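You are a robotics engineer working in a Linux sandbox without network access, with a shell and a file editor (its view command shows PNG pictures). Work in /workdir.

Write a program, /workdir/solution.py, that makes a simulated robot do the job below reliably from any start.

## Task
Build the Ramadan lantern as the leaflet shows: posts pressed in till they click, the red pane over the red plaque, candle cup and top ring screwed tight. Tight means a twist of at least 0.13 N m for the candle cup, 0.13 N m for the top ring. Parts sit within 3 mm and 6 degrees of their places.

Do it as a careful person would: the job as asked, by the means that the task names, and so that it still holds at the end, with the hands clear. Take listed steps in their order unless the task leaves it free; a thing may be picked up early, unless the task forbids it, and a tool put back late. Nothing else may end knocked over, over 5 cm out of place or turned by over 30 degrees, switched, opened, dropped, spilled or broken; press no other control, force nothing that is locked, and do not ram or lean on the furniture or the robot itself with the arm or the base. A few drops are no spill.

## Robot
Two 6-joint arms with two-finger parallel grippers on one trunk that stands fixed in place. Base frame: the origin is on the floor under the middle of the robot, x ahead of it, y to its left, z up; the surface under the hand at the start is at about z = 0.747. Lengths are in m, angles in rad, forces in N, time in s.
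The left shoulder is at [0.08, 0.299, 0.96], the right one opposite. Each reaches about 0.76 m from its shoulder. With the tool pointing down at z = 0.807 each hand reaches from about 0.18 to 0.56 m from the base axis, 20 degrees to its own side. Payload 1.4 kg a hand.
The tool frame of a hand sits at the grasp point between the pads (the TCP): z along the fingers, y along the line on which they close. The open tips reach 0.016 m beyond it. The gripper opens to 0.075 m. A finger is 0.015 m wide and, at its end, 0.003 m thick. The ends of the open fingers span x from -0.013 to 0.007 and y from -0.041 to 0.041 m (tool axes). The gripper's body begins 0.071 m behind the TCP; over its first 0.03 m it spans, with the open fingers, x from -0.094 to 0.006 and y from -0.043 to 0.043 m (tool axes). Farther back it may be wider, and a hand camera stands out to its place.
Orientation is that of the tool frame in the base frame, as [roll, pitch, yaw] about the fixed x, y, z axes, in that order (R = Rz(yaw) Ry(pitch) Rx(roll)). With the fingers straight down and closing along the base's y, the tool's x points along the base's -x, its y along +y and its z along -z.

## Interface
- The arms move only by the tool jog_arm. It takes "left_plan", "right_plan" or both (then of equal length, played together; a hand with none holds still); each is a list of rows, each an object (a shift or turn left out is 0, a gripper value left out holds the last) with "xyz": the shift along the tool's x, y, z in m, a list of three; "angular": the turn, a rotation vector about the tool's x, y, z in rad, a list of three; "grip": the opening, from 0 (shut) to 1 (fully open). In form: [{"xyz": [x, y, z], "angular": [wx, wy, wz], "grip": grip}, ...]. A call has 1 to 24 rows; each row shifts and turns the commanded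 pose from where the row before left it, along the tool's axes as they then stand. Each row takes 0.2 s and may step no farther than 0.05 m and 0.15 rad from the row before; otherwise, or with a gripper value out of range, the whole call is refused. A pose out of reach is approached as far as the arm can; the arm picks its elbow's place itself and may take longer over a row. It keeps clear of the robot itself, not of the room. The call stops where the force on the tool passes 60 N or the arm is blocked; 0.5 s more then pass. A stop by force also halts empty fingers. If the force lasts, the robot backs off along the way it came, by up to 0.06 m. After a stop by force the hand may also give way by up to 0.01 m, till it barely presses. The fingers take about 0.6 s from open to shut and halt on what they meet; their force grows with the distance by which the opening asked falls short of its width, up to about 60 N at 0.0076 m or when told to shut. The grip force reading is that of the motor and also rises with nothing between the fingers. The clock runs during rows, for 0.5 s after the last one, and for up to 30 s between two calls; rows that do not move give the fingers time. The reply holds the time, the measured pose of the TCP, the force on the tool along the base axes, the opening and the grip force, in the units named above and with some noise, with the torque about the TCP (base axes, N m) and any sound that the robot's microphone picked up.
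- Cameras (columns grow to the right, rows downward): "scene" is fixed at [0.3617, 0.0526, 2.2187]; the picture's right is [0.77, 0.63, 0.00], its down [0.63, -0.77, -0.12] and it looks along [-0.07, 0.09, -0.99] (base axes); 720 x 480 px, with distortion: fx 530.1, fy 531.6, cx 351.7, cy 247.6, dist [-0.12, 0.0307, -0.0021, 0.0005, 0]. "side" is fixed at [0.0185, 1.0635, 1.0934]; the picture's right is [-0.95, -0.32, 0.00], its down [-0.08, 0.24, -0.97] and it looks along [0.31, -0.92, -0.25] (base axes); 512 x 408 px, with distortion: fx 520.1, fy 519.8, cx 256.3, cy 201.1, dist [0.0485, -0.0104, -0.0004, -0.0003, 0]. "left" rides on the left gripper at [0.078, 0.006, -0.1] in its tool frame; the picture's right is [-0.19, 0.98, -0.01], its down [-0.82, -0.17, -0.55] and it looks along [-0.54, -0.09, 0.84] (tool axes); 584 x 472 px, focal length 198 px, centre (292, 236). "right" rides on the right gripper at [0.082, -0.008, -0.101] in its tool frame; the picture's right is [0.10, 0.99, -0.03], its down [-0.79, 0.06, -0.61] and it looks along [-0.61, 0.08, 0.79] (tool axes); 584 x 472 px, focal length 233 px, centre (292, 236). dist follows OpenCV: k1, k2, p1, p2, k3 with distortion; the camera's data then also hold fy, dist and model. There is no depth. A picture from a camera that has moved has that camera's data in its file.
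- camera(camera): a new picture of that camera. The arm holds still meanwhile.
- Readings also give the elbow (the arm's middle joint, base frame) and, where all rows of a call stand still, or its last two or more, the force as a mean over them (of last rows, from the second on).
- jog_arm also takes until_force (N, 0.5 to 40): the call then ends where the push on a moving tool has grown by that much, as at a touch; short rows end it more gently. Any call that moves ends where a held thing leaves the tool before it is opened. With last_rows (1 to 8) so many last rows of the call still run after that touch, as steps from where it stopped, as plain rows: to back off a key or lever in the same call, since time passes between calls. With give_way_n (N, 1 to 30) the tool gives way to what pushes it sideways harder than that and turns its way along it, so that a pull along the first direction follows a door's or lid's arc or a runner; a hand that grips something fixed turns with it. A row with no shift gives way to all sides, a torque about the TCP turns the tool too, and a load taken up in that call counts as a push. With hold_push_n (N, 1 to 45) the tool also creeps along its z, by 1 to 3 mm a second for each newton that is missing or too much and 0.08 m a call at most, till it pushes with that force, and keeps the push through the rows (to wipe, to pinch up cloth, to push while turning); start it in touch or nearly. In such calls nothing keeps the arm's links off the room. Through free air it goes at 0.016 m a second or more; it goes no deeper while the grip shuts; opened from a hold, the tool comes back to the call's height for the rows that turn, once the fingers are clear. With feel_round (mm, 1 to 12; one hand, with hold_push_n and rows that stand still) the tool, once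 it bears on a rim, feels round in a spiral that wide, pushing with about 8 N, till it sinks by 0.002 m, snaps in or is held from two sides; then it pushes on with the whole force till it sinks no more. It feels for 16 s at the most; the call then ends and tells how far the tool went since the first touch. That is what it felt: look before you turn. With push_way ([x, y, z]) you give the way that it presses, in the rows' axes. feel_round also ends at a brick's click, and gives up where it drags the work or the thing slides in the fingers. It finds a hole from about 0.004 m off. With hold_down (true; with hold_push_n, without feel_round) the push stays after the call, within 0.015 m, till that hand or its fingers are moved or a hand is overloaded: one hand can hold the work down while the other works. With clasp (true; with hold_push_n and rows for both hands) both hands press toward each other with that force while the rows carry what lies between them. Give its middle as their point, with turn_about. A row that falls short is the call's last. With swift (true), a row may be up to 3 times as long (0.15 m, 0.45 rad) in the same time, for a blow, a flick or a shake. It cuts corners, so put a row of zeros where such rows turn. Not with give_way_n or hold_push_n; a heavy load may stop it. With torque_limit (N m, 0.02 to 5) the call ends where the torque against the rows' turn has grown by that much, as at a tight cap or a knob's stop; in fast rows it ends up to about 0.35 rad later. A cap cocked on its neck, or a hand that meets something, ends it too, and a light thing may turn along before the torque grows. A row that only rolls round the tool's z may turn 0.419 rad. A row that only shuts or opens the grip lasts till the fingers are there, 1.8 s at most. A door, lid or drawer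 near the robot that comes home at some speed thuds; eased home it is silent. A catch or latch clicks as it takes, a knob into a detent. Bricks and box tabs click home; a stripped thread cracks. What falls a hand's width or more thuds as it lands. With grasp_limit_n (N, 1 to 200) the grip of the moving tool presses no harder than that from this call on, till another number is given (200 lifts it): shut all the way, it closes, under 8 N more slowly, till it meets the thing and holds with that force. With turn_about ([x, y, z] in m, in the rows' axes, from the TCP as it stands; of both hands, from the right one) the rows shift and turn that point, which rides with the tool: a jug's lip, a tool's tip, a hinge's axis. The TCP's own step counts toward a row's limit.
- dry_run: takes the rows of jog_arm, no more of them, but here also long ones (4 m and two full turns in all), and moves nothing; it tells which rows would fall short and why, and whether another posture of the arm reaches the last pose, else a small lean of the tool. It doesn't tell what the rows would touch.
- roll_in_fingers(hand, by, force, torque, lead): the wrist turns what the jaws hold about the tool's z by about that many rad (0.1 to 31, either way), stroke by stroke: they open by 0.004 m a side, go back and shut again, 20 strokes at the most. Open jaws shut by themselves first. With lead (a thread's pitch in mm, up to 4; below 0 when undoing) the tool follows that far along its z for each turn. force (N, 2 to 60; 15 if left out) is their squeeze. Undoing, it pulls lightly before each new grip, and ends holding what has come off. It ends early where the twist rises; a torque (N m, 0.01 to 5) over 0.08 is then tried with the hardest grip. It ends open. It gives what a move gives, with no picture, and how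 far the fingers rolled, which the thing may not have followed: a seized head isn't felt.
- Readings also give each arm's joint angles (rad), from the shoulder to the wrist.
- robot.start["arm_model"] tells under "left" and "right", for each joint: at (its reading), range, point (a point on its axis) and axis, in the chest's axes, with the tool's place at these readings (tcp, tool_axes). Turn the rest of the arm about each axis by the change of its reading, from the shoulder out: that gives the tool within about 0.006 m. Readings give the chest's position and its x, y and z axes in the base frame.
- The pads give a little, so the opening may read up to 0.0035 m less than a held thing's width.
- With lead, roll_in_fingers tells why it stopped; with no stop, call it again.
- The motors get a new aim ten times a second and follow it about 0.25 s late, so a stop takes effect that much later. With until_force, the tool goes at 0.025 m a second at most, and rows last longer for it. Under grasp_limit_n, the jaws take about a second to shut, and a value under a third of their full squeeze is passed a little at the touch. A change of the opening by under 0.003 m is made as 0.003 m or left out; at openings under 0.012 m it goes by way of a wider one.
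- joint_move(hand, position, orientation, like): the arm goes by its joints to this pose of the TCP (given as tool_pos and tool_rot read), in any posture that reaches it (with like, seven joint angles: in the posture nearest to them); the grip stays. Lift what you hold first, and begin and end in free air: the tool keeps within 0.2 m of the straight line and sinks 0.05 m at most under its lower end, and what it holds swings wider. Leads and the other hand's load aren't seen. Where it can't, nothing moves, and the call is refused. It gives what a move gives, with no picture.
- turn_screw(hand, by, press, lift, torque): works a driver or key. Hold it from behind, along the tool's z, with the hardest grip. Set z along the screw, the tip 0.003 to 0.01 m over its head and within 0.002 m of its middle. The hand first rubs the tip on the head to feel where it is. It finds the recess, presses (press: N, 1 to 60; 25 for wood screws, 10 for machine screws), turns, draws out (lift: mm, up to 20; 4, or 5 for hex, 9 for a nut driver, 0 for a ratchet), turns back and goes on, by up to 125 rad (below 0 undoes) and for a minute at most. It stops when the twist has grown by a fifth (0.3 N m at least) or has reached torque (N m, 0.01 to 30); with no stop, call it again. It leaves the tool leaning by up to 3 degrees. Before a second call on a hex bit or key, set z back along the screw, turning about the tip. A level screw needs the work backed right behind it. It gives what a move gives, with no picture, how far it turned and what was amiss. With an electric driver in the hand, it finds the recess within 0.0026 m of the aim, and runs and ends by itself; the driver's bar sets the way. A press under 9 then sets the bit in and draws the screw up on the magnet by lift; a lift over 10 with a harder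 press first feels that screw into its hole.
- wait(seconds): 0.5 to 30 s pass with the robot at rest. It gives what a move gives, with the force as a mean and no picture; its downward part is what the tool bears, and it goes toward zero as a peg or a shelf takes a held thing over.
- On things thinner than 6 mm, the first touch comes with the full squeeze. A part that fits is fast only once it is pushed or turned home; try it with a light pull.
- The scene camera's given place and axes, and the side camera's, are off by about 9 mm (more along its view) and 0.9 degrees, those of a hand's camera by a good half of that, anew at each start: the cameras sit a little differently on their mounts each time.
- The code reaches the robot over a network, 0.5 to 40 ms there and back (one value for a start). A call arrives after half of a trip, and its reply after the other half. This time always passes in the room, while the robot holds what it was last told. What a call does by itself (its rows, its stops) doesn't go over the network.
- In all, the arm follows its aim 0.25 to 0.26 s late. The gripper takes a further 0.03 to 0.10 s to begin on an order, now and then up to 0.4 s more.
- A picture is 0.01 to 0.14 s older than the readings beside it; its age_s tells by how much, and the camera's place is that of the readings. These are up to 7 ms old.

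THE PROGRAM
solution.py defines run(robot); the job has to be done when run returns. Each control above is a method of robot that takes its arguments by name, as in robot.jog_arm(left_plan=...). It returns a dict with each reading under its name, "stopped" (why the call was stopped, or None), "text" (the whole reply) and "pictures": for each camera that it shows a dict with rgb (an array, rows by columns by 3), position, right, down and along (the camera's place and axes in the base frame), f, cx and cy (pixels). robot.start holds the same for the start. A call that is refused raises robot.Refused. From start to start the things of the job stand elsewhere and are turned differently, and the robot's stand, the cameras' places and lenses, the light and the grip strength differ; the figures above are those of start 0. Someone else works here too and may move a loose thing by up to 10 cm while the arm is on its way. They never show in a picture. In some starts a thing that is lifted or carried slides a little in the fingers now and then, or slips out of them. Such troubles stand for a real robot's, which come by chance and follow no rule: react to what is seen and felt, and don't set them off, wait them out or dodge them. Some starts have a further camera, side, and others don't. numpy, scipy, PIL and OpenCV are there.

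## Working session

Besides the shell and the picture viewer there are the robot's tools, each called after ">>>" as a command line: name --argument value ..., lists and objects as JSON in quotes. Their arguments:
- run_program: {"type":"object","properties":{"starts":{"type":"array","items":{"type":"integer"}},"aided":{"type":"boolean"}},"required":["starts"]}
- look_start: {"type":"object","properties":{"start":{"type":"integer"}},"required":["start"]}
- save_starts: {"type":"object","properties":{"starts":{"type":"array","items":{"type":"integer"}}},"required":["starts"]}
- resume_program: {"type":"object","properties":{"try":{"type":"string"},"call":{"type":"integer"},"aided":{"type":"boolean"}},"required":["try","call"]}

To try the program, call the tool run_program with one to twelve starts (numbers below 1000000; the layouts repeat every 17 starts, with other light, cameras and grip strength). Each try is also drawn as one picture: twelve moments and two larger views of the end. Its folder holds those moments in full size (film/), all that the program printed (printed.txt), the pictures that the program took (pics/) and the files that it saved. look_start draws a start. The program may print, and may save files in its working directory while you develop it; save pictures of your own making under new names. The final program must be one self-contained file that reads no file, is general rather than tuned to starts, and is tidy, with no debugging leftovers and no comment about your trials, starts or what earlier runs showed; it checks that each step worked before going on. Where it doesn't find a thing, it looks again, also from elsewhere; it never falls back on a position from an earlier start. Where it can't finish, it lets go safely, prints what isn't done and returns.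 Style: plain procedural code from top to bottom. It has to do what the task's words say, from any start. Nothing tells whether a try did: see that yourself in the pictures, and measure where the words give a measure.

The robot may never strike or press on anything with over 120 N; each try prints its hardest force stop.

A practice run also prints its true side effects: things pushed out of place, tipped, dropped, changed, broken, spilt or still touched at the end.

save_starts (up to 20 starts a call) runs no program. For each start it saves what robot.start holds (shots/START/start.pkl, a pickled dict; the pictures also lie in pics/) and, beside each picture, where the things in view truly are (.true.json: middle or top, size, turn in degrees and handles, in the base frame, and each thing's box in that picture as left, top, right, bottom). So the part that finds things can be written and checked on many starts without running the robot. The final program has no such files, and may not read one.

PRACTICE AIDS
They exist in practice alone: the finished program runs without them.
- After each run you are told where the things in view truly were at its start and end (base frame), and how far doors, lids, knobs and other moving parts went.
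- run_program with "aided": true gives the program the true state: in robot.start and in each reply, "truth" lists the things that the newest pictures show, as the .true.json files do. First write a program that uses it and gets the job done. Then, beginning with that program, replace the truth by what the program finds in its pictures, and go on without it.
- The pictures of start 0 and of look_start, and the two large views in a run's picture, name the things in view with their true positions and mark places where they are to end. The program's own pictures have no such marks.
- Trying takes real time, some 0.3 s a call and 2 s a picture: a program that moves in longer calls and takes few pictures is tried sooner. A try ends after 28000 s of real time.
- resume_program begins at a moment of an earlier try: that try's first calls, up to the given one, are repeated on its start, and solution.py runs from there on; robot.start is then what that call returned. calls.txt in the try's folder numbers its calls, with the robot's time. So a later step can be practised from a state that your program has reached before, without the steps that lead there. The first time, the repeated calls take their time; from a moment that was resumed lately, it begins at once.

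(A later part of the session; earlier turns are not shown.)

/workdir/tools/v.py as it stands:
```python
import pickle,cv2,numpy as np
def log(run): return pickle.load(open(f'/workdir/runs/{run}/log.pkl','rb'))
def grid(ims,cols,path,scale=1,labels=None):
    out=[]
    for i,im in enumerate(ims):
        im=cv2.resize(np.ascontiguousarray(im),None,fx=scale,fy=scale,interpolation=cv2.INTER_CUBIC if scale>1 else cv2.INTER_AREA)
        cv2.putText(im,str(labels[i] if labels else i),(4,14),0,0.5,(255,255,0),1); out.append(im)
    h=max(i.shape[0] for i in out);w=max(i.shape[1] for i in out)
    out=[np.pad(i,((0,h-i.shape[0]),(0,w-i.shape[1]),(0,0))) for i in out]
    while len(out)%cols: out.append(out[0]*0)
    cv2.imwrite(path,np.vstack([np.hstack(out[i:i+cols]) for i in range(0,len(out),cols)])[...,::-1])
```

```bash
cd /workdir && cat src/f_planning.py
```

```text
# ---------------------------------------------------------------- keeping clear

TRUNK = np.array([faces_of(block(-0.3, 0.16, -0.44, 0.44, 0.6, 0.86)), faces_of(block(-0.1, 0, -0.04, 0.04, 0.8, 1.6))]
                 + [faces_of(np.vstack([circle(0.055, -0.1), circle(0.055, 0.09)]) + FOOT[hand]) for hand in HANDS])
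BALL = unit(np.vstack([np.eye(3), -np.eye(3), block(-1, 1, -1, 1, -1, 1)]))
LINK_RADIUS = 0.042
ARM_MARGIN = np.repeat([0.008, 0.025], [9, 10])[:, None, None] * [0, 0, 0, 1]
OPEN = 0.075
TUCKED = [np.array([0, -0.1, 1.45, 1.3, 0, 0]), np.array([0, -0.6, 1.7, 1.2, 0, 0]), np.array([0, 0.1, 1.0, 1.1, 0, 0])]
PARKED = {'left': TUCKED[0] + [0.9, 0, 0, 0, 0, 0], 'right': TUCKED[0] - [0.7, 0, 0, 0, 0, 0]}


def links(hand, q):
    """Points along an arm, from its shoulder to its wrist."""
    places = apply(ARM[hand]['base'], FOOT[hand] + skeleton(q + ARM[hand]['offset'])[0])
    return np.vstack([np.linspace(places[1], places[2], 5), np.linspace(places[2], places[3], 5)[1:], places[4]])


def arm_solids(hand, q, width):
    balls = [np.c_[BALL, -BALL @ centre - LINK_RADIUS] for centre in links(hand, q)]
    return np.vstack([placed(gripper(hand, width)['faces'], true_pose(hand, q, ARM[hand])), balls])


def obstacles(things, arms=()):
    """What to keep clear of: the furniture, some things and, with room to spare, some arms' solids."""
    return {'faces': np.vstack([WORLD['furniture'], solids_of(things)] + [faces - ARM_MARGIN for faces in arms]),
            'skin': np.vstack([np.zeros((0, 3))] + [skin(thing) for thing in things])}


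def gap_to(room, points, faces):
    """The gap between a body, given by its skin and its solids, and the obstacles or the table."""
    centre = points.mean(0)
    reach = norm(points - centre).max() + 0.04
    near_faces = room['faces'][(room['faces'] @ np.r_[centre, 1]).max(1) < reach]
    near_skin = room['skin'][norm(room['skin'] - centre) < reach]
    return min(distance(points, near_faces).min(), distance(near_skin, faces).min(initial=0.04),
               points[:, 2].min() - WORLD['table'])


def clearance(hand, q, width, room, load=None, slack=0.0):
    """The smallest gap round an arm and its load. The fingertips count as farther off by the slack."""
    T, shape = true_pose(hand, q, ARM[hand]), gripper(hand, width)
    faces = placed(shape['faces'], T)
    gaps = [gap_to(room, apply(T, shape['fingers']), faces[[0, 2]]) + slack,
            gap_to(room, apply(T, shape['body']), np.delete(faces, [0, 2], 0)),
            distance(links(hand, q)[3:], room['faces']).min() - LINK_RADIUS,
            distance(apply(forward(hand, q), np.vstack(shape['solids'])), TRUNK).min()]
    if load:
        carried = {'kind': load['kind'], 'T': T @ load['hold']}
        gaps.append(gap_to(room, skin(carried), solids_of([carried])))
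    return min(gaps)


def effort(a, b):
    """About how far a hand travels between two postures, its turn counted in."""
    return norm((b - a) * [0.45, 0.45, 0.4, 0.3, 0.25, 0.15])


def escapes(hand, q):
    """A posture itself, and those with the tool drawn up from it, or back."""
    T, found = true_pose(hand, q, ARM[hand]), [q]
    for way in (UP, -T[:3, 2]):
        reached = (joints_for(hand, shift(*far * way) @ T) for far in (0.12, 0.08, 0.04))
        found += [escape for escape in reached if escape is not None][:1]
    return found


def route(hand, start, goal, width, room, load, detours):
    """Postures that lead from one to another with nothing in the way, or None. The gap round the arm has to widen
    with the distance from the ends, quickly if it can."""
    gap = cache(lambda *q: clearance(hand, np.array(q), width, room, load))

    def clear(a, b, widening):
        for q in np.linspace(a, b, int(effort(a, b) / 0.02) + 2):
            if gap(*q) < min(0.028, *(gap(*end) - 0.002 + widening(effort(q, end)) for end in (start, goal))):
                return False
        return b[2] > FOREARM_BEND + 0.2

    def lifted(q, tucked, share):
        return q + share * (tucked - q) * [0, 1, 1, 1, 1, 0]

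    rng, shares = np.random.default_rng(WORLD['troubles']), (0, 0.25, 0.55, 1)
    ways = [[start, first, lifted(first, tucked, a), lifted(last, tucked, b), last, goal]
            for first, last, tucked, a, b in product(escapes(hand, start), escapes(hand, goal), TUCKED, shares, shares)]
    ways.sort(key=lambda way: effort(np.array(way[:-1]), way[1:]).sum())
    for _ in range(detours):
        tucked = TUCKED[rng.integers(len(TUCKED))]
        asides = [lifted(q, tucked, rng.uniform(0, 0.6)) + rng.normal(0, 0.2, 6) for q in (start, goal)]
        first, last = np.clip(asides, Q_LOW + 0.1, Q_HIGH - 0.1)
        ways.append([start, first, lifted(first, tucked, 1), lifted(last, tucked, 1), last, goal])
    for widening, way in product([lambda far: 0.1 * far, lambda far: 0.1 * far ** 2 - 0.002], ways):
        if all(clear(a, b, widening) for a, b in zip(way, way[1:])):
            return way[1:]
    return None


# ---------------------------------------------------------------- choosing grasps and viewpoints

# Per kind, in mm: the heights at which the pads may take it, the handiest first, each with its width there.
GRIPS = {'cup': [(23, 32), (6, 18)],
         'candle': [(35, 22), (49, 22), (25, 22), (12, 22)],
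         'post': [(90, 16), (106, 16), (65, 16), (35, 16)],
         'pane': [(87, 3), (100, 3), (60, 3), (30, 3), (7, 3)],
         'roof': [(61, 42)],
         'ring': [(6, 22), (LOOP_MIDDLE, 2 * WIRE)]}
DEPTH = {'cup': STUD, 'candle': CUP_TOP - CUP_FLOOR, 'post': PEG, 'pane': PANE_TOP + 1, 'roof': SKIRT, 'ring': STUD}
SCREWED, LONG = ('cup', 'ring'), ('candle', 'post', 'pane')
PAD, APPROACH, STROKE_OPENING, FIRST_TURN = 0.009, 0.035, 0.052, 0.4
HAND_OVER = 3.0   # what it costs to pass a part to the other hand
TILTS = np.radians([15, 0, 25, 35, -15, -30, 45, 52, 60, 67, 75, -45, -60, -70, -80, 82, 90, -90, 104])


def grasp(point, heading, tilt):
    """The tool's pose with the middle of its pads at a point."""
    return pose(pointing(heading, tilt), point) @ shift(0, 0, -PAD)


def grasps(thing, batch):
    """Ways to take a thing: the tool's pose in the thing's frame as the jaws come, and the thing's pose in the shut
    jaws. After the first batch they may lie off a flat thing's middle, stand askew to it, open less or lie lower."""
    kind, mm = thing['kind'], WORLD['mm']
    if batch:
        ways = np.random.default_rng(batch).uniform([0, -1.5, -10, -1.2, 0.008, -len(GRIPS[kind])],
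                                                    [2 * np.pi, 2.4, 30, 1.2, 0.015, len(GRIPS[kind])], (4000, 6))
        ways[:, 3] -= np.clip(ways[:, 3], -0.4, 0.4)
        ways = np.maximum(ways, [0, -9, 0, -9, 0, 0])
    else:
        count = SYMMETRY[kind] if kind in ('post', 'pane') else 24
        ways = product(bearing(thing['T'][2]) + np.arange(count) * 2 * np.pi / count, TILTS, [0], [0],
                       [0.012 if kind == 'pane' else 0.016], range(1 + (kind in LONG)))
    for heading, tilt, back, skew, spare, site in ways:
        height, width = GRIPS[kind][int(site)]
        shallow = (back / 6 * (width > 10) + 2 * (thing['T'][2, 2] < 0.7)) * MM
        back, skew = (0, 0) if width > 10 else (back, 0.6 * skew) if kind == 'pane' else (LOOP - 3, skew)
        if width < 10 or kind == 'post':
            heading -= wrap(heading, 2 * np.pi / SYMMETRY[kind])
        point = rz(heading) @ [-back * np.sign(tilt), 0, height + min(0.15 * back, 2)] * mm
        G = grasp(point, heading, tilt) @ shift(0, 0, -min(shallow, 0.005))
        yield {'cost': 0.5 * (tilt - 0.25) ** 2 + 3 * abs(skew) + 0.01 * back + 60 * (0.016 - spare + shallow) + 0.7 * int(site),
               'at': about(point, rz(skew)) @ G, 'hold': inv(G), 'width': width * mm,
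               'opening': width * mm + spare + 0.025 * abs(skew)}


def fits(kind, hand, option):
    """Whether the hand touches a part with its pads alone."""
    shape, held = gripper(hand, option['width'] + 0.004), {'kind': kind, 'T': option['hold']}
    return (distance(shape['skin'], solids_of([held])).min() > 0 and distance(skin(held), shape['faces']).min() > 0
            and distance(skin(held), shape['faces'][4:]).min() > 0.005)


def strain(q):
    """How near a posture is to the joints' limits and to a straight elbow."""
    return np.square(np.maximum(1 - np.r_[q - Q_LOW, Q_HIGH - q, (q[2] - FOREARM_BEND - 0.2) / 2] / 0.25, 0)).sum()


def cost_of(hand, T, heights, width=None, room=None, slack=0.004, least=0.006):
    """What it costs to hold the tool at some heights over a pose: endless where it can't, more where it is tight."""
    postures = []
    for height in heights:
        postures.append(joints_for(hand, raised(T, height)))
        if postures[-1] is None:
            return np.inf
    gap = min(clearance(hand, q, width, room, slack=slack) for q in postures) if room else 1
    return np.inf if gap < least else max(map(strain, postures)) + np.interp(gap / MM, [0, 6, 9, 12, 18], [12, 2, 1.1, 0.5, 0])


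def pick_options(thing, batches=8):
    """The grasps that can be reached from above with about level jaws, cheapest first. Those that have missed cost more."""
    room, slack, options = obstacles(all_but(thing)), 0.004 if thing['T'][2, 2] > 0.7 else 0.01, []
    for batch in range(batches):
        if any(option['cost'] < batch for option in options):
            break
        for option in grasps(thing, batch):
            T = thing['T'] @ option['at']
            for hand in HANDS if abs(T[2, 1]) < 0.2 + 0.05 * batch and T[2, 2] < -0.1 else ():
                cost = cost_of(hand, T, (0, APPROACH), option['opening'], room, slack, 0.002)
                cost += option['cost'] + 8 * T[2, 1] ** 2
                coming = {'hold': inv(raised(T, 0.015)) @ thing['T'], 'width': option['opening'] - 0.006}
                if cost < np.inf and fits(thing['kind'], hand, option) and fits(thing['kind'], hand, coming):
                    cost += sum(2 * np.exp(-np.square((T - missed) * [2, 2, 2, 120]).sum()) for missed in WORLD['missed'])
                    options.append({**option, 'cost': cost, 'hand': hand})
    return sorted(options, key=lambda option: option['cost'])


def like_turns(kind):
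    """In how many ways, turned about its axis, a part is tried in its seat."""
    return SYMMETRY[kind] if kind in ('post', 'pane', 'roof') else 24


def place_option(kind, hand, hold, seats, room=None):
    """The cheapest of a held part's like poses in some seats: cost and pose. The far seats come first, and poses
    in which the hand doesn't hide the part from the other arm."""
    count, best = like_turns(kind), (np.inf, None)
    heights, width = (0, DEPTH[kind] * WORLD['mm'] + 0.02), GRIPS[kind][0][1] * WORLD['mm']
    stages, slack = ((0, width), (-FIRST_TURN * (kind in SCREWED), width + 0.01)), 0.004 if kind == 'pane' else 0.008
    for T in [seat @ pose(rz(2 * np.pi * k / count)) for seat in seats for k in range(count)]:
        q, place = joints_for(hand, T @ inv(hold)), T[:3, 3]
        hiding = unit(apply(T @ inv(hold), WRIST) - place) @ unit(foot(OTHER[hand]) - place)
        cost = np.inf if q is None else 0.1 * q[5] ** 2 + 0.06 / norm(place - foot(hand)) + 0.4 * max(hiding - 0.5, 0)
        if cost < np.inf and cost + strain(q) < best[0]:
            cost += max(cost_of(hand, T @ pose(rz(turn)) @ inv(hold), heights, opening, room, slack)
                        for turn, opening in stages)
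            best = min(best, (cost, T), key=lambda pair: pair[0])
    return best


def transfer(kind, options, seats, room=None):
    """The cheapest of some grasps for taking a part and putting it into a seat: cost and grasp."""
    best = (np.inf, None)
    for option in options:
        if option['cost'] + 0.1 < best[0]:
            cost = option['cost'] + min(HAND_OVER, place_option(kind, option['hand'], option['hold'], seats, room)[0])
            best = min(best, (cost, option), key=lambda pair: pair[0])
    return best


def foot(hand):
    return apply(ARM[hand]['base'], FOOT[hand])


def showing_poses(hand, room):
    """Free poses of a tool over the bench that the other hand can get at too, the easiest first."""
    found, rng = [], np.random.default_rng(WORLD['troubles'])
    for *spot, heading, tilt, roll in rng.uniform([0.3, 0.06, 0.1, -1.3, -0.3, -2], [1.1, 0.3, 0.3, 1.3, 2, 2], (5000, 6)):
        point = apply(bench()[0], spot)
        far = max(norm(point - foot(side)) for side in HANDS)
        if far < 0.62 and len(found) < 300 and distance([point], room['faces'])[0] > 0.08:
            T = pose(pointing(bearing(point - foot(hand)) + heading, tilt, roll), point)
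            cost = max(cost_of(hand, T @ shift(0, 0, -back), (0,), OPEN, room) for back in (0, APPROACH))
            found += [(cost + 2 * far + spot[2], T)] if cost < 0.7 else []
    return [T for _, T in sorted(found, key=lambda pair: pair[0])]


def meetings(kind, giver, held, wanted, poses, room):
    """Those of some grasps with which the other hand can take a held part over, each with a pose for the giver."""
    taker, own = OTHER[giver], placed(gripper(giver, held['width'] + 0.012)['faces'], inv(held['hold']))
    for option in wanted:
        apart = distance(apply(option['at'], gripper(taker, option['opening'])['skin']), own).min() > 0.006
        for T in poses[giver] if apart else ():
            postures = [joints_for(taker, T @ held['hold'] @ option['at'] @ shift(0, 0, -back), 0.12) for back in (0, APPROACH)]
            if all(q is not None for q in postures):
                both = {**room, 'faces': np.vstack([room['faces'], arm_solids(giver, joints_for(giver, T), held['width']) - ARM_MARGIN])}
                if (min(clearance(taker, q, option['opening'], both) for q in postures) > 0
                        and clearance(giver, joints_for(giver, T), held['width'], room, {**held, 'kind': kind}) > 0.02):
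                    yield {**option, 'hand': taker}, T
                    break


def hand_over_option(thing, giver, seats, forced):
    """How the other hand may take a load over: to put it in itself, or else to give it back in one of several better
    grasps, or else, if forced, in any way."""
    kind, taker, room, upright = thing['kind'], OTHER[giver], obstacles(all_but(thing)), {**thing, 'T': np.eye(4)}
    ways = [{**way, 'at': inv(way['hold']), 'opening': way['width'] + 0.02}
            for way in [*grasps(upright, 0), *islice(grasps(upright, 1), 400)]]
    ways = sorted((way for way in ways if fits(kind, taker, way)), key=lambda way: way['cost'])
    poses = {hand: showing_poses(hand, room) for hand in HANDS}
    good = {hand: [way for way in ways[:200] if place_option(kind, hand, way['hold'], seats, room)[0] < 2] for hand in HANDS}
    for found in meetings(kind, giver, thing, good[taker], poses, room):
        return found
    best = (-1 if forced else 0, None)
    for found in meetings(kind, giver, thing, ways, poses, room):
        returns = len(list(islice(meetings(kind, taker, found[0], good[giver], poses, room), 5)))
        best = max(best, (returns, found), key=lambda pair: pair[0])
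        if returns == min(5, len(good[giver])):
            break
    note('   returns', best[0])  # DEV
    return best[1]


def resting_option(thing, hand, seats=()):
    """The best way to set a load down on free table, so that it can be taken anew for some seats: cost and tool pose."""
    kind, held, room, found = thing['kind'], thing['T'], obstacles(all_but(thing)), [(np.inf, None)]
    ways = np.random.default_rng(0).uniform([0.35, 0.08, 0, 0, 0], [0.85, 0.38, 2 * np.pi, 2 * np.pi, len(RESTS[kind])], (9000, 5))
    for x, y, heading, spin, rest in ways:
        R = rz(heading) @ RESTS[kind][int(rest)] @ rz(spin - wrap(spin, 2 * np.pi / like_turns(kind)))
        thing['T'] = bench()[0] @ shift(x, y, 0) @ resting(kind, R)
        T = raised(thing['T'] @ inv(thing['hold']), 0.003 * (R[2, 2] < 0.7))
        if abs(T[2, 1]) < 0.2 and distance(skin(thing), room['faces']).min() > 0.015:
            cost = cost_of(hand, T, (0, APPROACH), thing['width'] + 0.012, room, 0.01) + 2 * abs(R[2, 0]) * (kind == 'ring')
            if cost < np.inf:
                found.append((cost / 4 + (transfer(kind, pick_options(thing, 1), seats, room)[0] if seats else 0), T))
                if min(cost for cost, _ in found) < 1.5 + len(found) / 30:
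                    break
    thing['T'] = held
    return min(found, key=lambda pair: pair[0])


def stroke_option(hand, point, room=None):
    """The best clockwise stroke about the upright through a point: worth, tilt, first and last heading."""
    best = (0, 0, 0, 0)
    for tilt in (0.25, 0.45, 0, 0.65, 0.85, -0.25):
        first, headings = None, bearing(point - foot(hand)) + np.linspace(1.8, -1.8, 19)
        for heading in headings if best[0] < 3.4 - abs(tilt - 0.25) else ():
            if cost_of(hand, grasp(point, heading, tilt), (0.006,), STROKE_OPENING, room) < 2:
                first = heading if first is None else first
                best = max(best, (first - heading - abs(tilt - 0.25), tilt, first, heading))
            else:
                first = None
    return best


def seat_of(name, number=0):
    """Where a part belongs, in the plinth's frame; a post in the socket with the given number."""
    mm, kind = WORLD['mm'], kind_of(name)
    if kind == 'post':
        return pose(p=square(SOCKET, PLINTH_TOP - PEG)[number] * mm)
    if kind == 'pane':
        return pose(rz((2, 3, 1, 0)[WORLD['panes'].index(name)] * QUARTER)) @ shift(0, -SOCKET * mm, PLINTH_TOP * mm)
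    roof = POST_TOP - PEG - SKIRT
    return shift(0, 0, (PLINTH_TOP + {'cup': 0, 'candle': CUP_FLOOR, 'roof': roof, 'ring': roof + DOME_TOP}[kind]) * mm)


def seats_for(name):
    """The seats that are still free for a part."""
    seats = [seat_of(name, number) for number in range(4 if name in POSTS else 1)]
    taken = [inv(THINGS['plinth']['T']) @ thing['T'] for thing in WORLD['built'] if thing['kind'] == 'post']
    return [seat for seat in seats if all(norm((seat - T)[:3, 3]) > 0.02 for T in taken)]


def building_spot():
    """A free pose for the plinth, turned clockwise from where it is, at which the hands can do all the rest."""
    plinth, spots, best = THINGS['plinth'], [], (np.inf, None)
    room = obstacles(all_but(plinth, THINGS['cup']))
    options = {name: pick_options(THINGS[name]) for name in (*PANE_COLOURS, 'post 1', 'roof', 'candle') if name in THINGS}
    options = {name: found[:8] + found[8::len(found) // 8 + 1] for name, found in options.items() if found}
    for x, y in product(np.arange(-0.3, 0.31, 0.02), np.arange(-0.285, -0.08, 0.02)):
        spot = np.r_[apply(THINGS['leaflet']['T'], [x, y, 0])[:2], plinth['T'][2, 3]]
        way = np.linspace(plinth['T'][:3, 3], spot, 4)[1:, None] + circle(0.094, 0.008, 24) * WORLD['mm'] / MM
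        tight = max(0, 0.012 - distance(way.reshape(-1, 3), room['faces']).min())
        crowded = max(0, 0.16 - distance([spot + 0.08 * UP], room['faces'])[0])
        far = {hand: norm((spot - foot(hand))[:2]) for hand in HANDS}
        stretch = sum(max(0, far[found[0]['hand']] - 0.42) ** 2 for found in options.values())
        cost = 200 * tight + 15 * crowded + 300 * (min(far.values()) - 0.35) ** 2 + 30 * stretch
        spots.append((cost + 3 * norm(spot - plinth['T'][:3, 3]), *spot))
    for cost, *spot in sorted(spots)[:8]:
        loop = spot + seat_of('ring')[:3, 3] + LOOP_MIDDLE * WORLD['mm'] * UP
        cost += (3.6 - max(stroke_option(hand, loop)[0] for hand in HANDS)) ** 2 / 2
        for turn in np.arange(8) * np.pi / 12 if cost < best[0] else ():
            T = pose(rz(-turn) @ plinth['T'][:3, :3], spot)
            costs = [transfer(kind_of(name), found, [T @ seat_of(name)])[0] - found[0]['cost']
                     for name, found in options.items()]
            best = min(best, (cost + 0.1 * turn + sum(costs), T, costs), key=lambda pair: pair[0])
    note('spot', best[0], np.array(best[2]))  # DEV
    return best[1]


def viewpoints(hand, points, others, other_arm, floor):
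    """Postures from which a hand's camera sees some points: worth, posture and the direction of its view."""
    arm, target, room, found = ARM[hand], points.mean(0), obstacles(THINGS.values(), [other_arm]), []
    rng, corners = np.random.default_rng(WORLD['troubles']), np.vstack(gripper(hand, OPEN)['solids'])
    ways = rng.uniform([-1.4, -0.2, -2.2, -0.6, -0.6], [1.4, 1.4, 2.2, 0.6, 0.1], (1200, 5))
    for n, (heading, tilt, roll, *aside) in enumerate(ways):
        R, sight, away = pointing(bearing(target - foot(hand)) + heading, tilt, roll), unit(np.r_[aside, 1]), 0.15
        while away < 0.45 and (n < 240 or sum(worth for worth, *_ in found) < 60):
            T = pose(R, target) @ shift(*-apply(arm['mount'], sight * away))
            q = joints_for(hand, T, 0.1)
            gap = 0 if q is None else min(clearance(hand, q, OPEN, room), apply(T, corners)[:, 2].min() - floor + 0.015)
            if gap > 0.03:
                view = {'hand': hand, 'T': T @ arm['mount'], 'f': arm['f'], 'width': OPEN, 'hands': other_arm}
                found.append((share_seen(view, points, others) ** 2 / away, q, view['T'][:3, :3] @ sight))
                break
            away += 0.06 - 1.5 * gap
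    return found
```

```bash
cd /workdir && cut -c1-240 runs/037_start77/log.txt | sed -n '/^#835 == red/,$p' | head -90; grep -n "^8[4-9][0-9]\|^9[0-3][0-9]" runs/037_start77/calls.txt | head -5; sed -n '835,935p' runs/037_start77/calls.txt | cut -c1-150
```

```text
#835 == red: sim 1378s real 2560s cpu 281s pics 197
#844 closer roof 1.046 [-0.79 -1.39 -0.01] [0.13 0.12 0.17]
#844 option 0.197 left 25.0 [ 0.  0. 61.]
#847 pregrasp 1.065 0.3 [-0.47 -1.53  0.5 ]
#854 gripped 0.042 F [1.57 0.38 1.64] M [-0.1, 0.04, -0.03] w 0.041
#860 == overroof: sim 1448s real 2663s cpu 308s pics 202
#862    lantern right 0 0.749 [ 1.64 -2.8  -0.5 ] [-0.77  0.03 -0.29]
#862    lantern left 0 0.883 [-1.53  1.48  1.15] [0.35 0.1  0.32]
#862    held 1 0.879 [ 0.25 -0.18  0.12] [ 0.45 -0.25 -0.03]
#867    lantern right 0 0.747 [-0.04 -0.21 -0.03] [-0.1   0.05 -0.  ]
#867    lantern left 0 0.846 [-0.12  0.26 -0.01] [ 0.18 -0.05 -0.03]
#867    held 0 0.904 [-0.06  0.29  0.11] [-0.06  0.1   0.1 ]
#867    at [0.95 0.51 4.77]
#871    tap [-0.03  0.15 -6.19] F [ 0.6 -0.2 -0.1] M [-0.02, 0.03, 0.04] w 0.041
#873    lantern right 0 0.811 [ 0.04  0.55 -0.24] [ 0.22  0.09 -0.08]
#873    lantern left 0 0.856 [-0.11  0.31 -0.4 ] [-0.03 -0.26  0.29]
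#873    held 0 0.922 [ 0.21 -0.34 -0.09] [-0.15 -0.02 -0.06]
#873    seen [-0.15 -0.74 -5.64]
#874    down [-0.13 -0.94  0.02] F [1.5 0.6 2.5] M [-0.12, 0.14, -0.03] w 0.041
#878    lantern right 0 0.805 [-0.    0.18 -0.06] [ 0.13  0.01 -0.01]
#878    lantern left 0 0.852 [-0.17  0.24 -0.5 ] [-0.23  0.18  0.05]
#878 seated roof 1.038 [-0.13 -0.44  0.29] [-0.21  0.17  0.15]
#878    TRUE []
#878 == roof: sim 1463s real 2692s cpu 313s pics 210
#889 closer ring 0.59 [ 29.69 -12.62   5.57] [-13.43  -1.81  76.15]
#902    try ring [689.28  67.26 780.99] 0.787 0.289
#902    try ring [521.16  21.15 782.82] 0.689 0.3
#908 closer ring 0.641 [-13.64  55.75  -2.42] [  92.99   33.25 -138.61]
#908 option 7.429 left 133.807 [-2.24  2.78  2.58]
#911 pregrasp 0.623 0.3 [ 1.97 -1.24  0.29]
#912      home [3.3  5.15 0.35] [-9.8, 0.6, 0.1]
#921 gripped 0.022 F [2.48 0.05 0.52] M [-0.02, 0.25, -0.07] w 0.021
#923 putdown [0.37 0.15 0.77] [ 0.78  0.   -0.63]
#924    >> {'stopped': 'stopped in row 19 (left hand): the held thing left the tool; the commanded pose is now the measured one', 'the left upper arm leant on something, up to 9 N': '', 'stopped in row 19 (left hand)': 'the held thing left 
Trouble: the ring has slipped out.
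#924 == trouble924: sim 1588s real 2868s cpu 364s pics 223
#931 closer ring 0.293 [ 51.22  19.77 -33.45] [-64.81   9.03 -67.09]
#944    try ring [296.8  168.55 775.34] 0.758 0.3
#944    try ring [296.8  168.44 775.  ] 0.744 0.3
#944    try ring [297.71 159.79 774.08] 0.74 0.293
#950 closer ring 0.806 [0.52 1.44 4.85] [ 12.52 -20.99   8.64]
#950 option 2.395 left 60.0 [-1.63  0.57  7.  ]
#953 pregrasp 0.538 0.226 [-5.96 -0.45  0.25]
Trouble: the ring is no longer there.
#953 == trouble953: sim 1657s real 2956s cpu 385s pics 236
#962 closer ring 0.711 [ 5.44 -0.25 -2.9 ] [-15.73  11.37  -4.96]
#962 option 2.657 left 75.0 [-1.92  0.23  6.52]
#965 pregrasp 0.656 0.3 [-1.93  5.   -0.25]
#971 gripped 0.022 F [-0.34  0.32  0.2 ] M [0.07, 0.13, 0.07] w 0.018
#977 == overring: sim 1706s real 3079s cpu 394s pics 241
#979    lantern right 46 0.211 [ 9.3  -3.14  0.08] [ -0.47   0.29 -20.41]
#979    lantern left 46 0.108 [-1.29  0.7  -0.46] [-0.36  0.03  7.45]
Trouble: the lantern is not where it was.
#979 == trouble979: sim 1706s real 3091s cpu 404s pics 243
#990 found lantern 0.238 [-54.06 168.92 -10.15]
Trouble: the lantern or its plaque is not to be seen.
#990 == trouble990: sim 1741s real 3191s cpu 416s pics 248
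#1004 found lantern 0.21 [-99.04  49.9    3.58]
Trouble: the lantern or its plaque is not to be seen.
#1004 == trouble1004: sim 1777s real 3256s cpu 427s pics 253
#1019 found lantern 0.203 [-77.73 168.49  -7.84]
Trouble: the lantern or its plaque is not to be seen.
Traceback (most recent call last):
  File "solution.py", line 2146, in persist
    find_lantern()
    ~~~~~~~~~~~~^^
  File "solution.py", line 1715, in find_lantern
    require(not built[0]['gone'], 'the lantern or its plaque is not to be seen')
    ~~~~~~~^^^^^^^^^^^^^^^^^^^^^^^^^^^^^^^^^^^^^^^^^^^^^^^^^^^^^^^^^^^^^^^^^^^^^
  File "solution.py", line 1415, in require
    raise RuntimeError(trouble)
RuntimeError: the lantern or its plaque is not to be seen

During handling of the above exception, another exception occurred:

Traceback (most recent call last):
  File "solution.py", line 2241, in run
    try: _run(Proxy(robot))
         ~~~~^^^^^^^^^^^^^^
  File "solution.py", line 2191, in run
    undone = build() if persist(survey, []) else ['whole lantern']
             ~~~~~^^
  File "solution.py", line 2179, in build
    done = persist(mount, name)
  File "solution.py", line 2152, in persist
    checkpoint(f"trouble{DEV['calls']}")  # DEV
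    ~~~~~~~~~~^^^^^^^^^^^^^^^^^^^^^^^^^^
  File "solution.py", line 2219, in checkpoint
    if DEV['n'] > DEV['retries']: raise KeyError('too many troubles')
                                  ^^^^^^^^^^^^^^^^^^^^^^^^^^^^^^^^^^^
840:840 1390.8 s camera
841:841 1393.7 s jog_arm
842:842 1393.8 s camera
843:843 1397.6 s jog_arm
844:844 1397.7 s camera
835 1378.1 s camera
836 1384.0 s jog_arm
837 1385.5 s jog_arm
838 1387.5 s jog_arm
839 1390.8 s jog_arm
840 1390.8 s camera
841 1393.7 s jog_arm
842 1393.8 s camera
843 1397.6 s jog_arm
844 1397.7 s camera
845 1422.8 s jog_arm
846 1425.8 s jog_arm
847 1425.9 s camera
848 1426.9 s jog_arm
849 1427.6 s jog_arm
850 1428.4 s jog_arm
851 1429.9 s jog_arm
852 1430.7 s jog_arm
853 1431.7 s jog_arm
854 1433.1 s jog_arm
855 1435.1 s jog_arm
856 1437.4 s jog_arm
857 1440.1 s jog_arm
858 1445.9 s jog_arm
859 1447.7 s jog_arm
860 1447.7 s camera
861 1447.7 s camera
862 1447.8 s camera
863 1451.9 s jog_arm
864 1452.7 s jog_arm
865 1453.4 s jog_arm
866 1453.5 s camera
867 1453.5 s camera
868 1454.8 s jog_arm
869 1455.5 s jog_arm
870 1456.3 s jog_arm
871 1458.7 s jog_arm
872 1458.7 s camera
873 1458.8 s camera
874 1460.3 s jog_arm
875 1461.2 s jog_arm
876 1462.8 s jog_arm
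877 1462.8 s camera
878 1462.9 s camera
879 1464.2 s jog_arm
880 1465.3 s jog_arm
881 1470.8 s jog_arm
882 1472.2 s jog_arm
883 1473.9 s jog_arm
884 1477.6 s jog_arm
885 1477.6 s camera
886 1481.5 s jog_arm
887 1481.5 s camera
888 1483.9 s jog_arm
889 1484.0 s camera
890 1495.5 s jog_arm
891 1496.5 s jog_arm
892 1496.5 s camera
893 1502.0 s jog_arm
894 1502.0 s camera
895 1504.2 s jog_arm
896 1504.3 s camera
897 1506.1 s jog_arm
898 1506.2 s camera
899 1508.4 s jog_arm
900 1508.4 s camera
901 1510.3 s jog_arm
902 1510.3 s camera
903 1518.6 s jog_arm
904 1518.6 s camera
905 1522.9 s jog_arm
906 1523.0 s camera
907 1543.0 s jog_arm
908 1543.0 s camera
909 1551.0 s jog_arm
910 1554.6 s jog_arm
911 1554.6 s camera
912 1555.5 s jog_arm
913 1556.3 s jog_arm
914 1557.0 s jog_arm
915 1558.4 s jog_arm
916 1559.2 s jog_arm
917 1559.9 s jog_arm
918 1560.7 s jog_arm
919 1561.4 s jog_arm
920 1562.4 s jog_arm
921 1563.3 s jog_arm
922 1565.3 s jog_arm
923 1567.8 s jog_arm
924 1587.9 s jog_arm
925 1589.9 s jog_arm
926 1592.7 s jog_arm
927 1592.8 s camera
928 1596.0 s jog_arm
929 1596.0 s camera
930 1600.1 s jog_arm
931 1600.2 s camera
932 1610.7 s jog_arm
933 1610.7 s camera
934 1616.3 s jog_arm
935 1617.4 s jog_arm
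```

View /workdir/runs/037_start77/film.png

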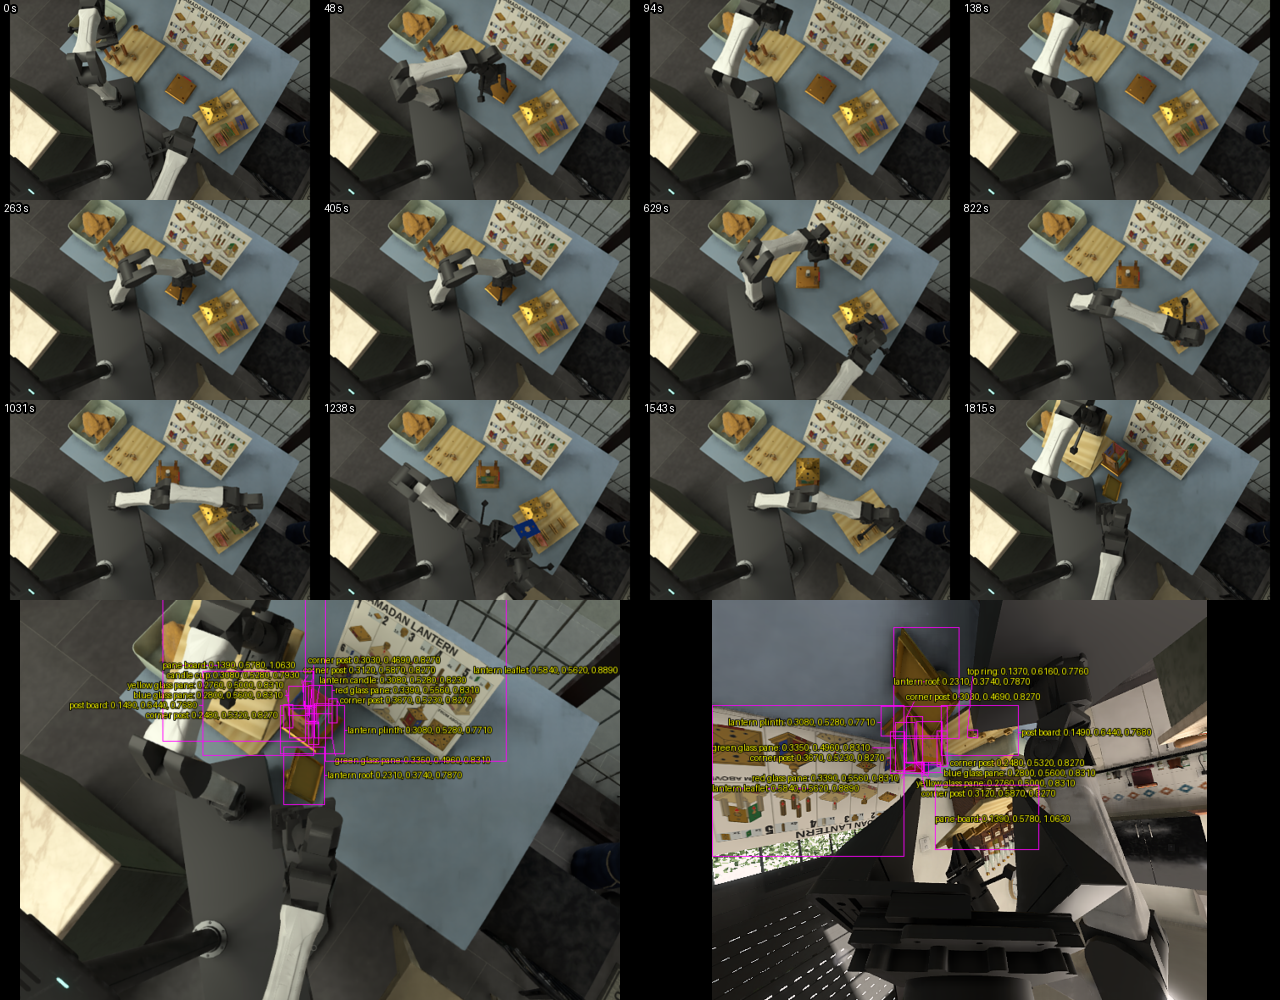

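```bash
cd /workdir && ls runs/037_start77 | sed -n '80,140p' | tr '\n' ' '; cat tools/show.py; cat tools/env.py
```

```text
keep_0862_measure.pkl keep_0867_measure.pkl keep_0873_measure.pkl keep_0878_seatedroof.pkl keep_0889_closerring.pkl keep_0902_searchring.pkl keep_0908_closerring.pkl keep_0911_pregrasp.pkl keep_0931_closerring.pkl keep_0944_searchring.pkl keep_0950_closerring.pkl keep_0953_pregrasp.pkl keep_0962_closerring.pkl keep_0965_pregrasp.pkl keep_0979_nolantern.pkl keep_0990_lantern.pkl keep_1004_lantern.pkl keep_1019_lantern.pkl log.txt pics printed.txt solution.py state_blue.pkl state_candle.pkl state_cup.pkl state_end.pkl state_green.pkl state_overblue.pkl state_overcandle.pkl state_overcup.pkl state_overgreen.pkl state_overpost1.pkl state_overpost2.pkl state_overpost3.pkl state_overpost4.pkl state_overred.pkl state_overring.pkl state_overroof.pkl state_overyellow.pkl state_post1.pkl state_post2.pkl state_post3.pkl state_post4.pkl state_red.pkl state_roof.pkl state_survey.pkl state_trouble1004.pkl state_trouble924.pkl state_trouble953.pkl state_trouble979.pkl state_trouble990.pkl state_yellow.pkl exec(open('/workdir/tools/env.py').read())
ims=[]
for pat in sys.argv[2:]:
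  for f in sorted(glob.glob(f'runs/{sys.argv[1]}*/keep_*{pat}*.pkl')):
    views=load_keep(f);L=[a['load'] for a in ARM.values() if a['load']]
    if os.environ.get('T'): L=[THINGS[n] for n in os.environ['T'].split(',')]
    if os.environ.get('B') or not L: L=L+WORLD['built']
    ims+=[draw(v,L,size=int(os.environ.get('S',380)),pad=int(os.environ.get('P',14))) for v in views]
grid(ims,int(os.environ.get('C',4)),'view/a.png')
import os
os.environ['OPENBLAS_NUM_THREADS']='1'
import sys,glob,pickle,time
sys.path.insert(0,'/workdir/tools')
from v import grid
for f in sorted(glob.glob('/workdir/src/*.py')): exec(compile(open(f).read(),f,'exec'))
cv2.setNumThreads(1)
np.set_printoptions(precision=2,suppress=True,linewidth=200)
VERB=[1]
def note(*a,level=1):
    if level<=VERB[0]: print(*[round(float(x),3) if isinstance(x,(float,np.floating)) else x for x in a])
def short(n): return n.replace('lantern ', '').replace(' glass pane', '').replace('corner ', '').replace('candle cup', 'cup').replace('top ', '')
def load_survey(s):
    arm,views=pickle.load(open(sorted(glob.glob(f'/workdir/runs/*_start{s}/survey.pkl'))[0],'rb'))
    ARM.clear();SHAPES.clear();THINGS.clear();WORLD.clear();ARM.update(arm);WORLD['errors']=np.zeros(48)
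    for h in HANDS: ARM[h].update(arm_from(np.zeros(24),h))
    WORLD.update(furniture=TRUNK,missed=[],troubles=0,table=0.75)
    for v in views: v['other']=(PARKED[OTHER[v['hand']]],0.075);v['slack']=0.2
    place_views(views);make_shapes(1.0)
    th={}
    for v in views:
        for t in v.pop('truth') or []:
            L=th.setdefault(short(t['name']),[])
            if all(norm(np.array(t['centre'])-u['centre'])>0.01 for u in L): L.append(t)
    return views,th
def load_cal(s):
    views,th=load_survey(s);arm,WORLD['errors'],P=pickle.load(open(f'/workdir/view/cal/{s}.pkl','rb'));[ARM[h].update(arm_from(x,h)) for h,x in zip(HANDS,WORLD['errors'].reshape(2,-1))];place_views(views)
    return views,th,P
def draw(v,things,zoom=4,pad=14,size=360):
    M=[]
    for t in things:
        o=outline(t['kind'],apply(inv(t['T']),v['T'][:3,3]));M.append(apply(t['T'],o[:,:3]))
    M=np.vstack(M);ok=~hidden(M,v['T'][:3,3],np.vstack([solids_of(things),in_the_way(v,all_but(*things))]))
    uv=project(v,M);a=np.clip(uv.min(0)-pad,0,[570,460]).astype(int);b=np.clip(uv.max(0)+pad,a+8,[584,472]).astype(int)
    zoom=size/max(b-a)
    im=cv2.resize((255*(v['rgb'][a[1]:b[1],a[0]:b[0]]/255.)**0.8).astype(np.uint8),None,fx=zoom,fy=zoom,interpolation=cv2.INTER_CUBIC)
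    for p in (uv[ok]-a+0.5)*zoom-0.5:
        if np.abs(p).max()<5000: cv2.circle(im,tuple(np.round(p*16).astype(int)),12,(0,255,255),-1,cv2.LINE_AA,4)
    return im[::-1,::-1]
def load_stage(s,tag='p'):
    views,th,P=load_cal(s);a,w,t=pickle.load(open(f'/workdir/view/cal/{tag}{s}.pkl','rb'))[:3];ARM.update(a);WORLD.update(w);THINGS.update(t);place_views(views);make_shapes(w['mm']/MM)
    return views,th,P
def load_state(path):
    calls,arm,world,things,extra=pickle.load(open(path if path[0]=='/' or path.startswith('runs') else '/workdir/runs/'+path,'rb'))
    ARM.clear();SHAPES.clear();THINGS.clear();WORLD.clear();ARM.update(arm);WORLD.update(world);THINGS.update(things);make_shapes(WORLD['mm']/MM);WORLD.setdefault('missed',[]);WORLD.setdefault('troubles',0)
    return extra
def load_keep(path,first=0):
    views=load_state(path);d=os.path.dirname(path if path[0]=='/' or path.startswith('runs') else '/workdir/runs/'+path)
    F=sorted((f for f in glob.glob(d+'/pics/*.png') if '/000_' not in f),key=lambda f:int(os.path.basename(f).split('_')[0]))
    for v in views: v.setdefault('slack',1.0 if 'closer' in path else 0.2);v['rgb']=cv2.imread(F[v['pic']])[...,::-1].copy()
    return views
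```

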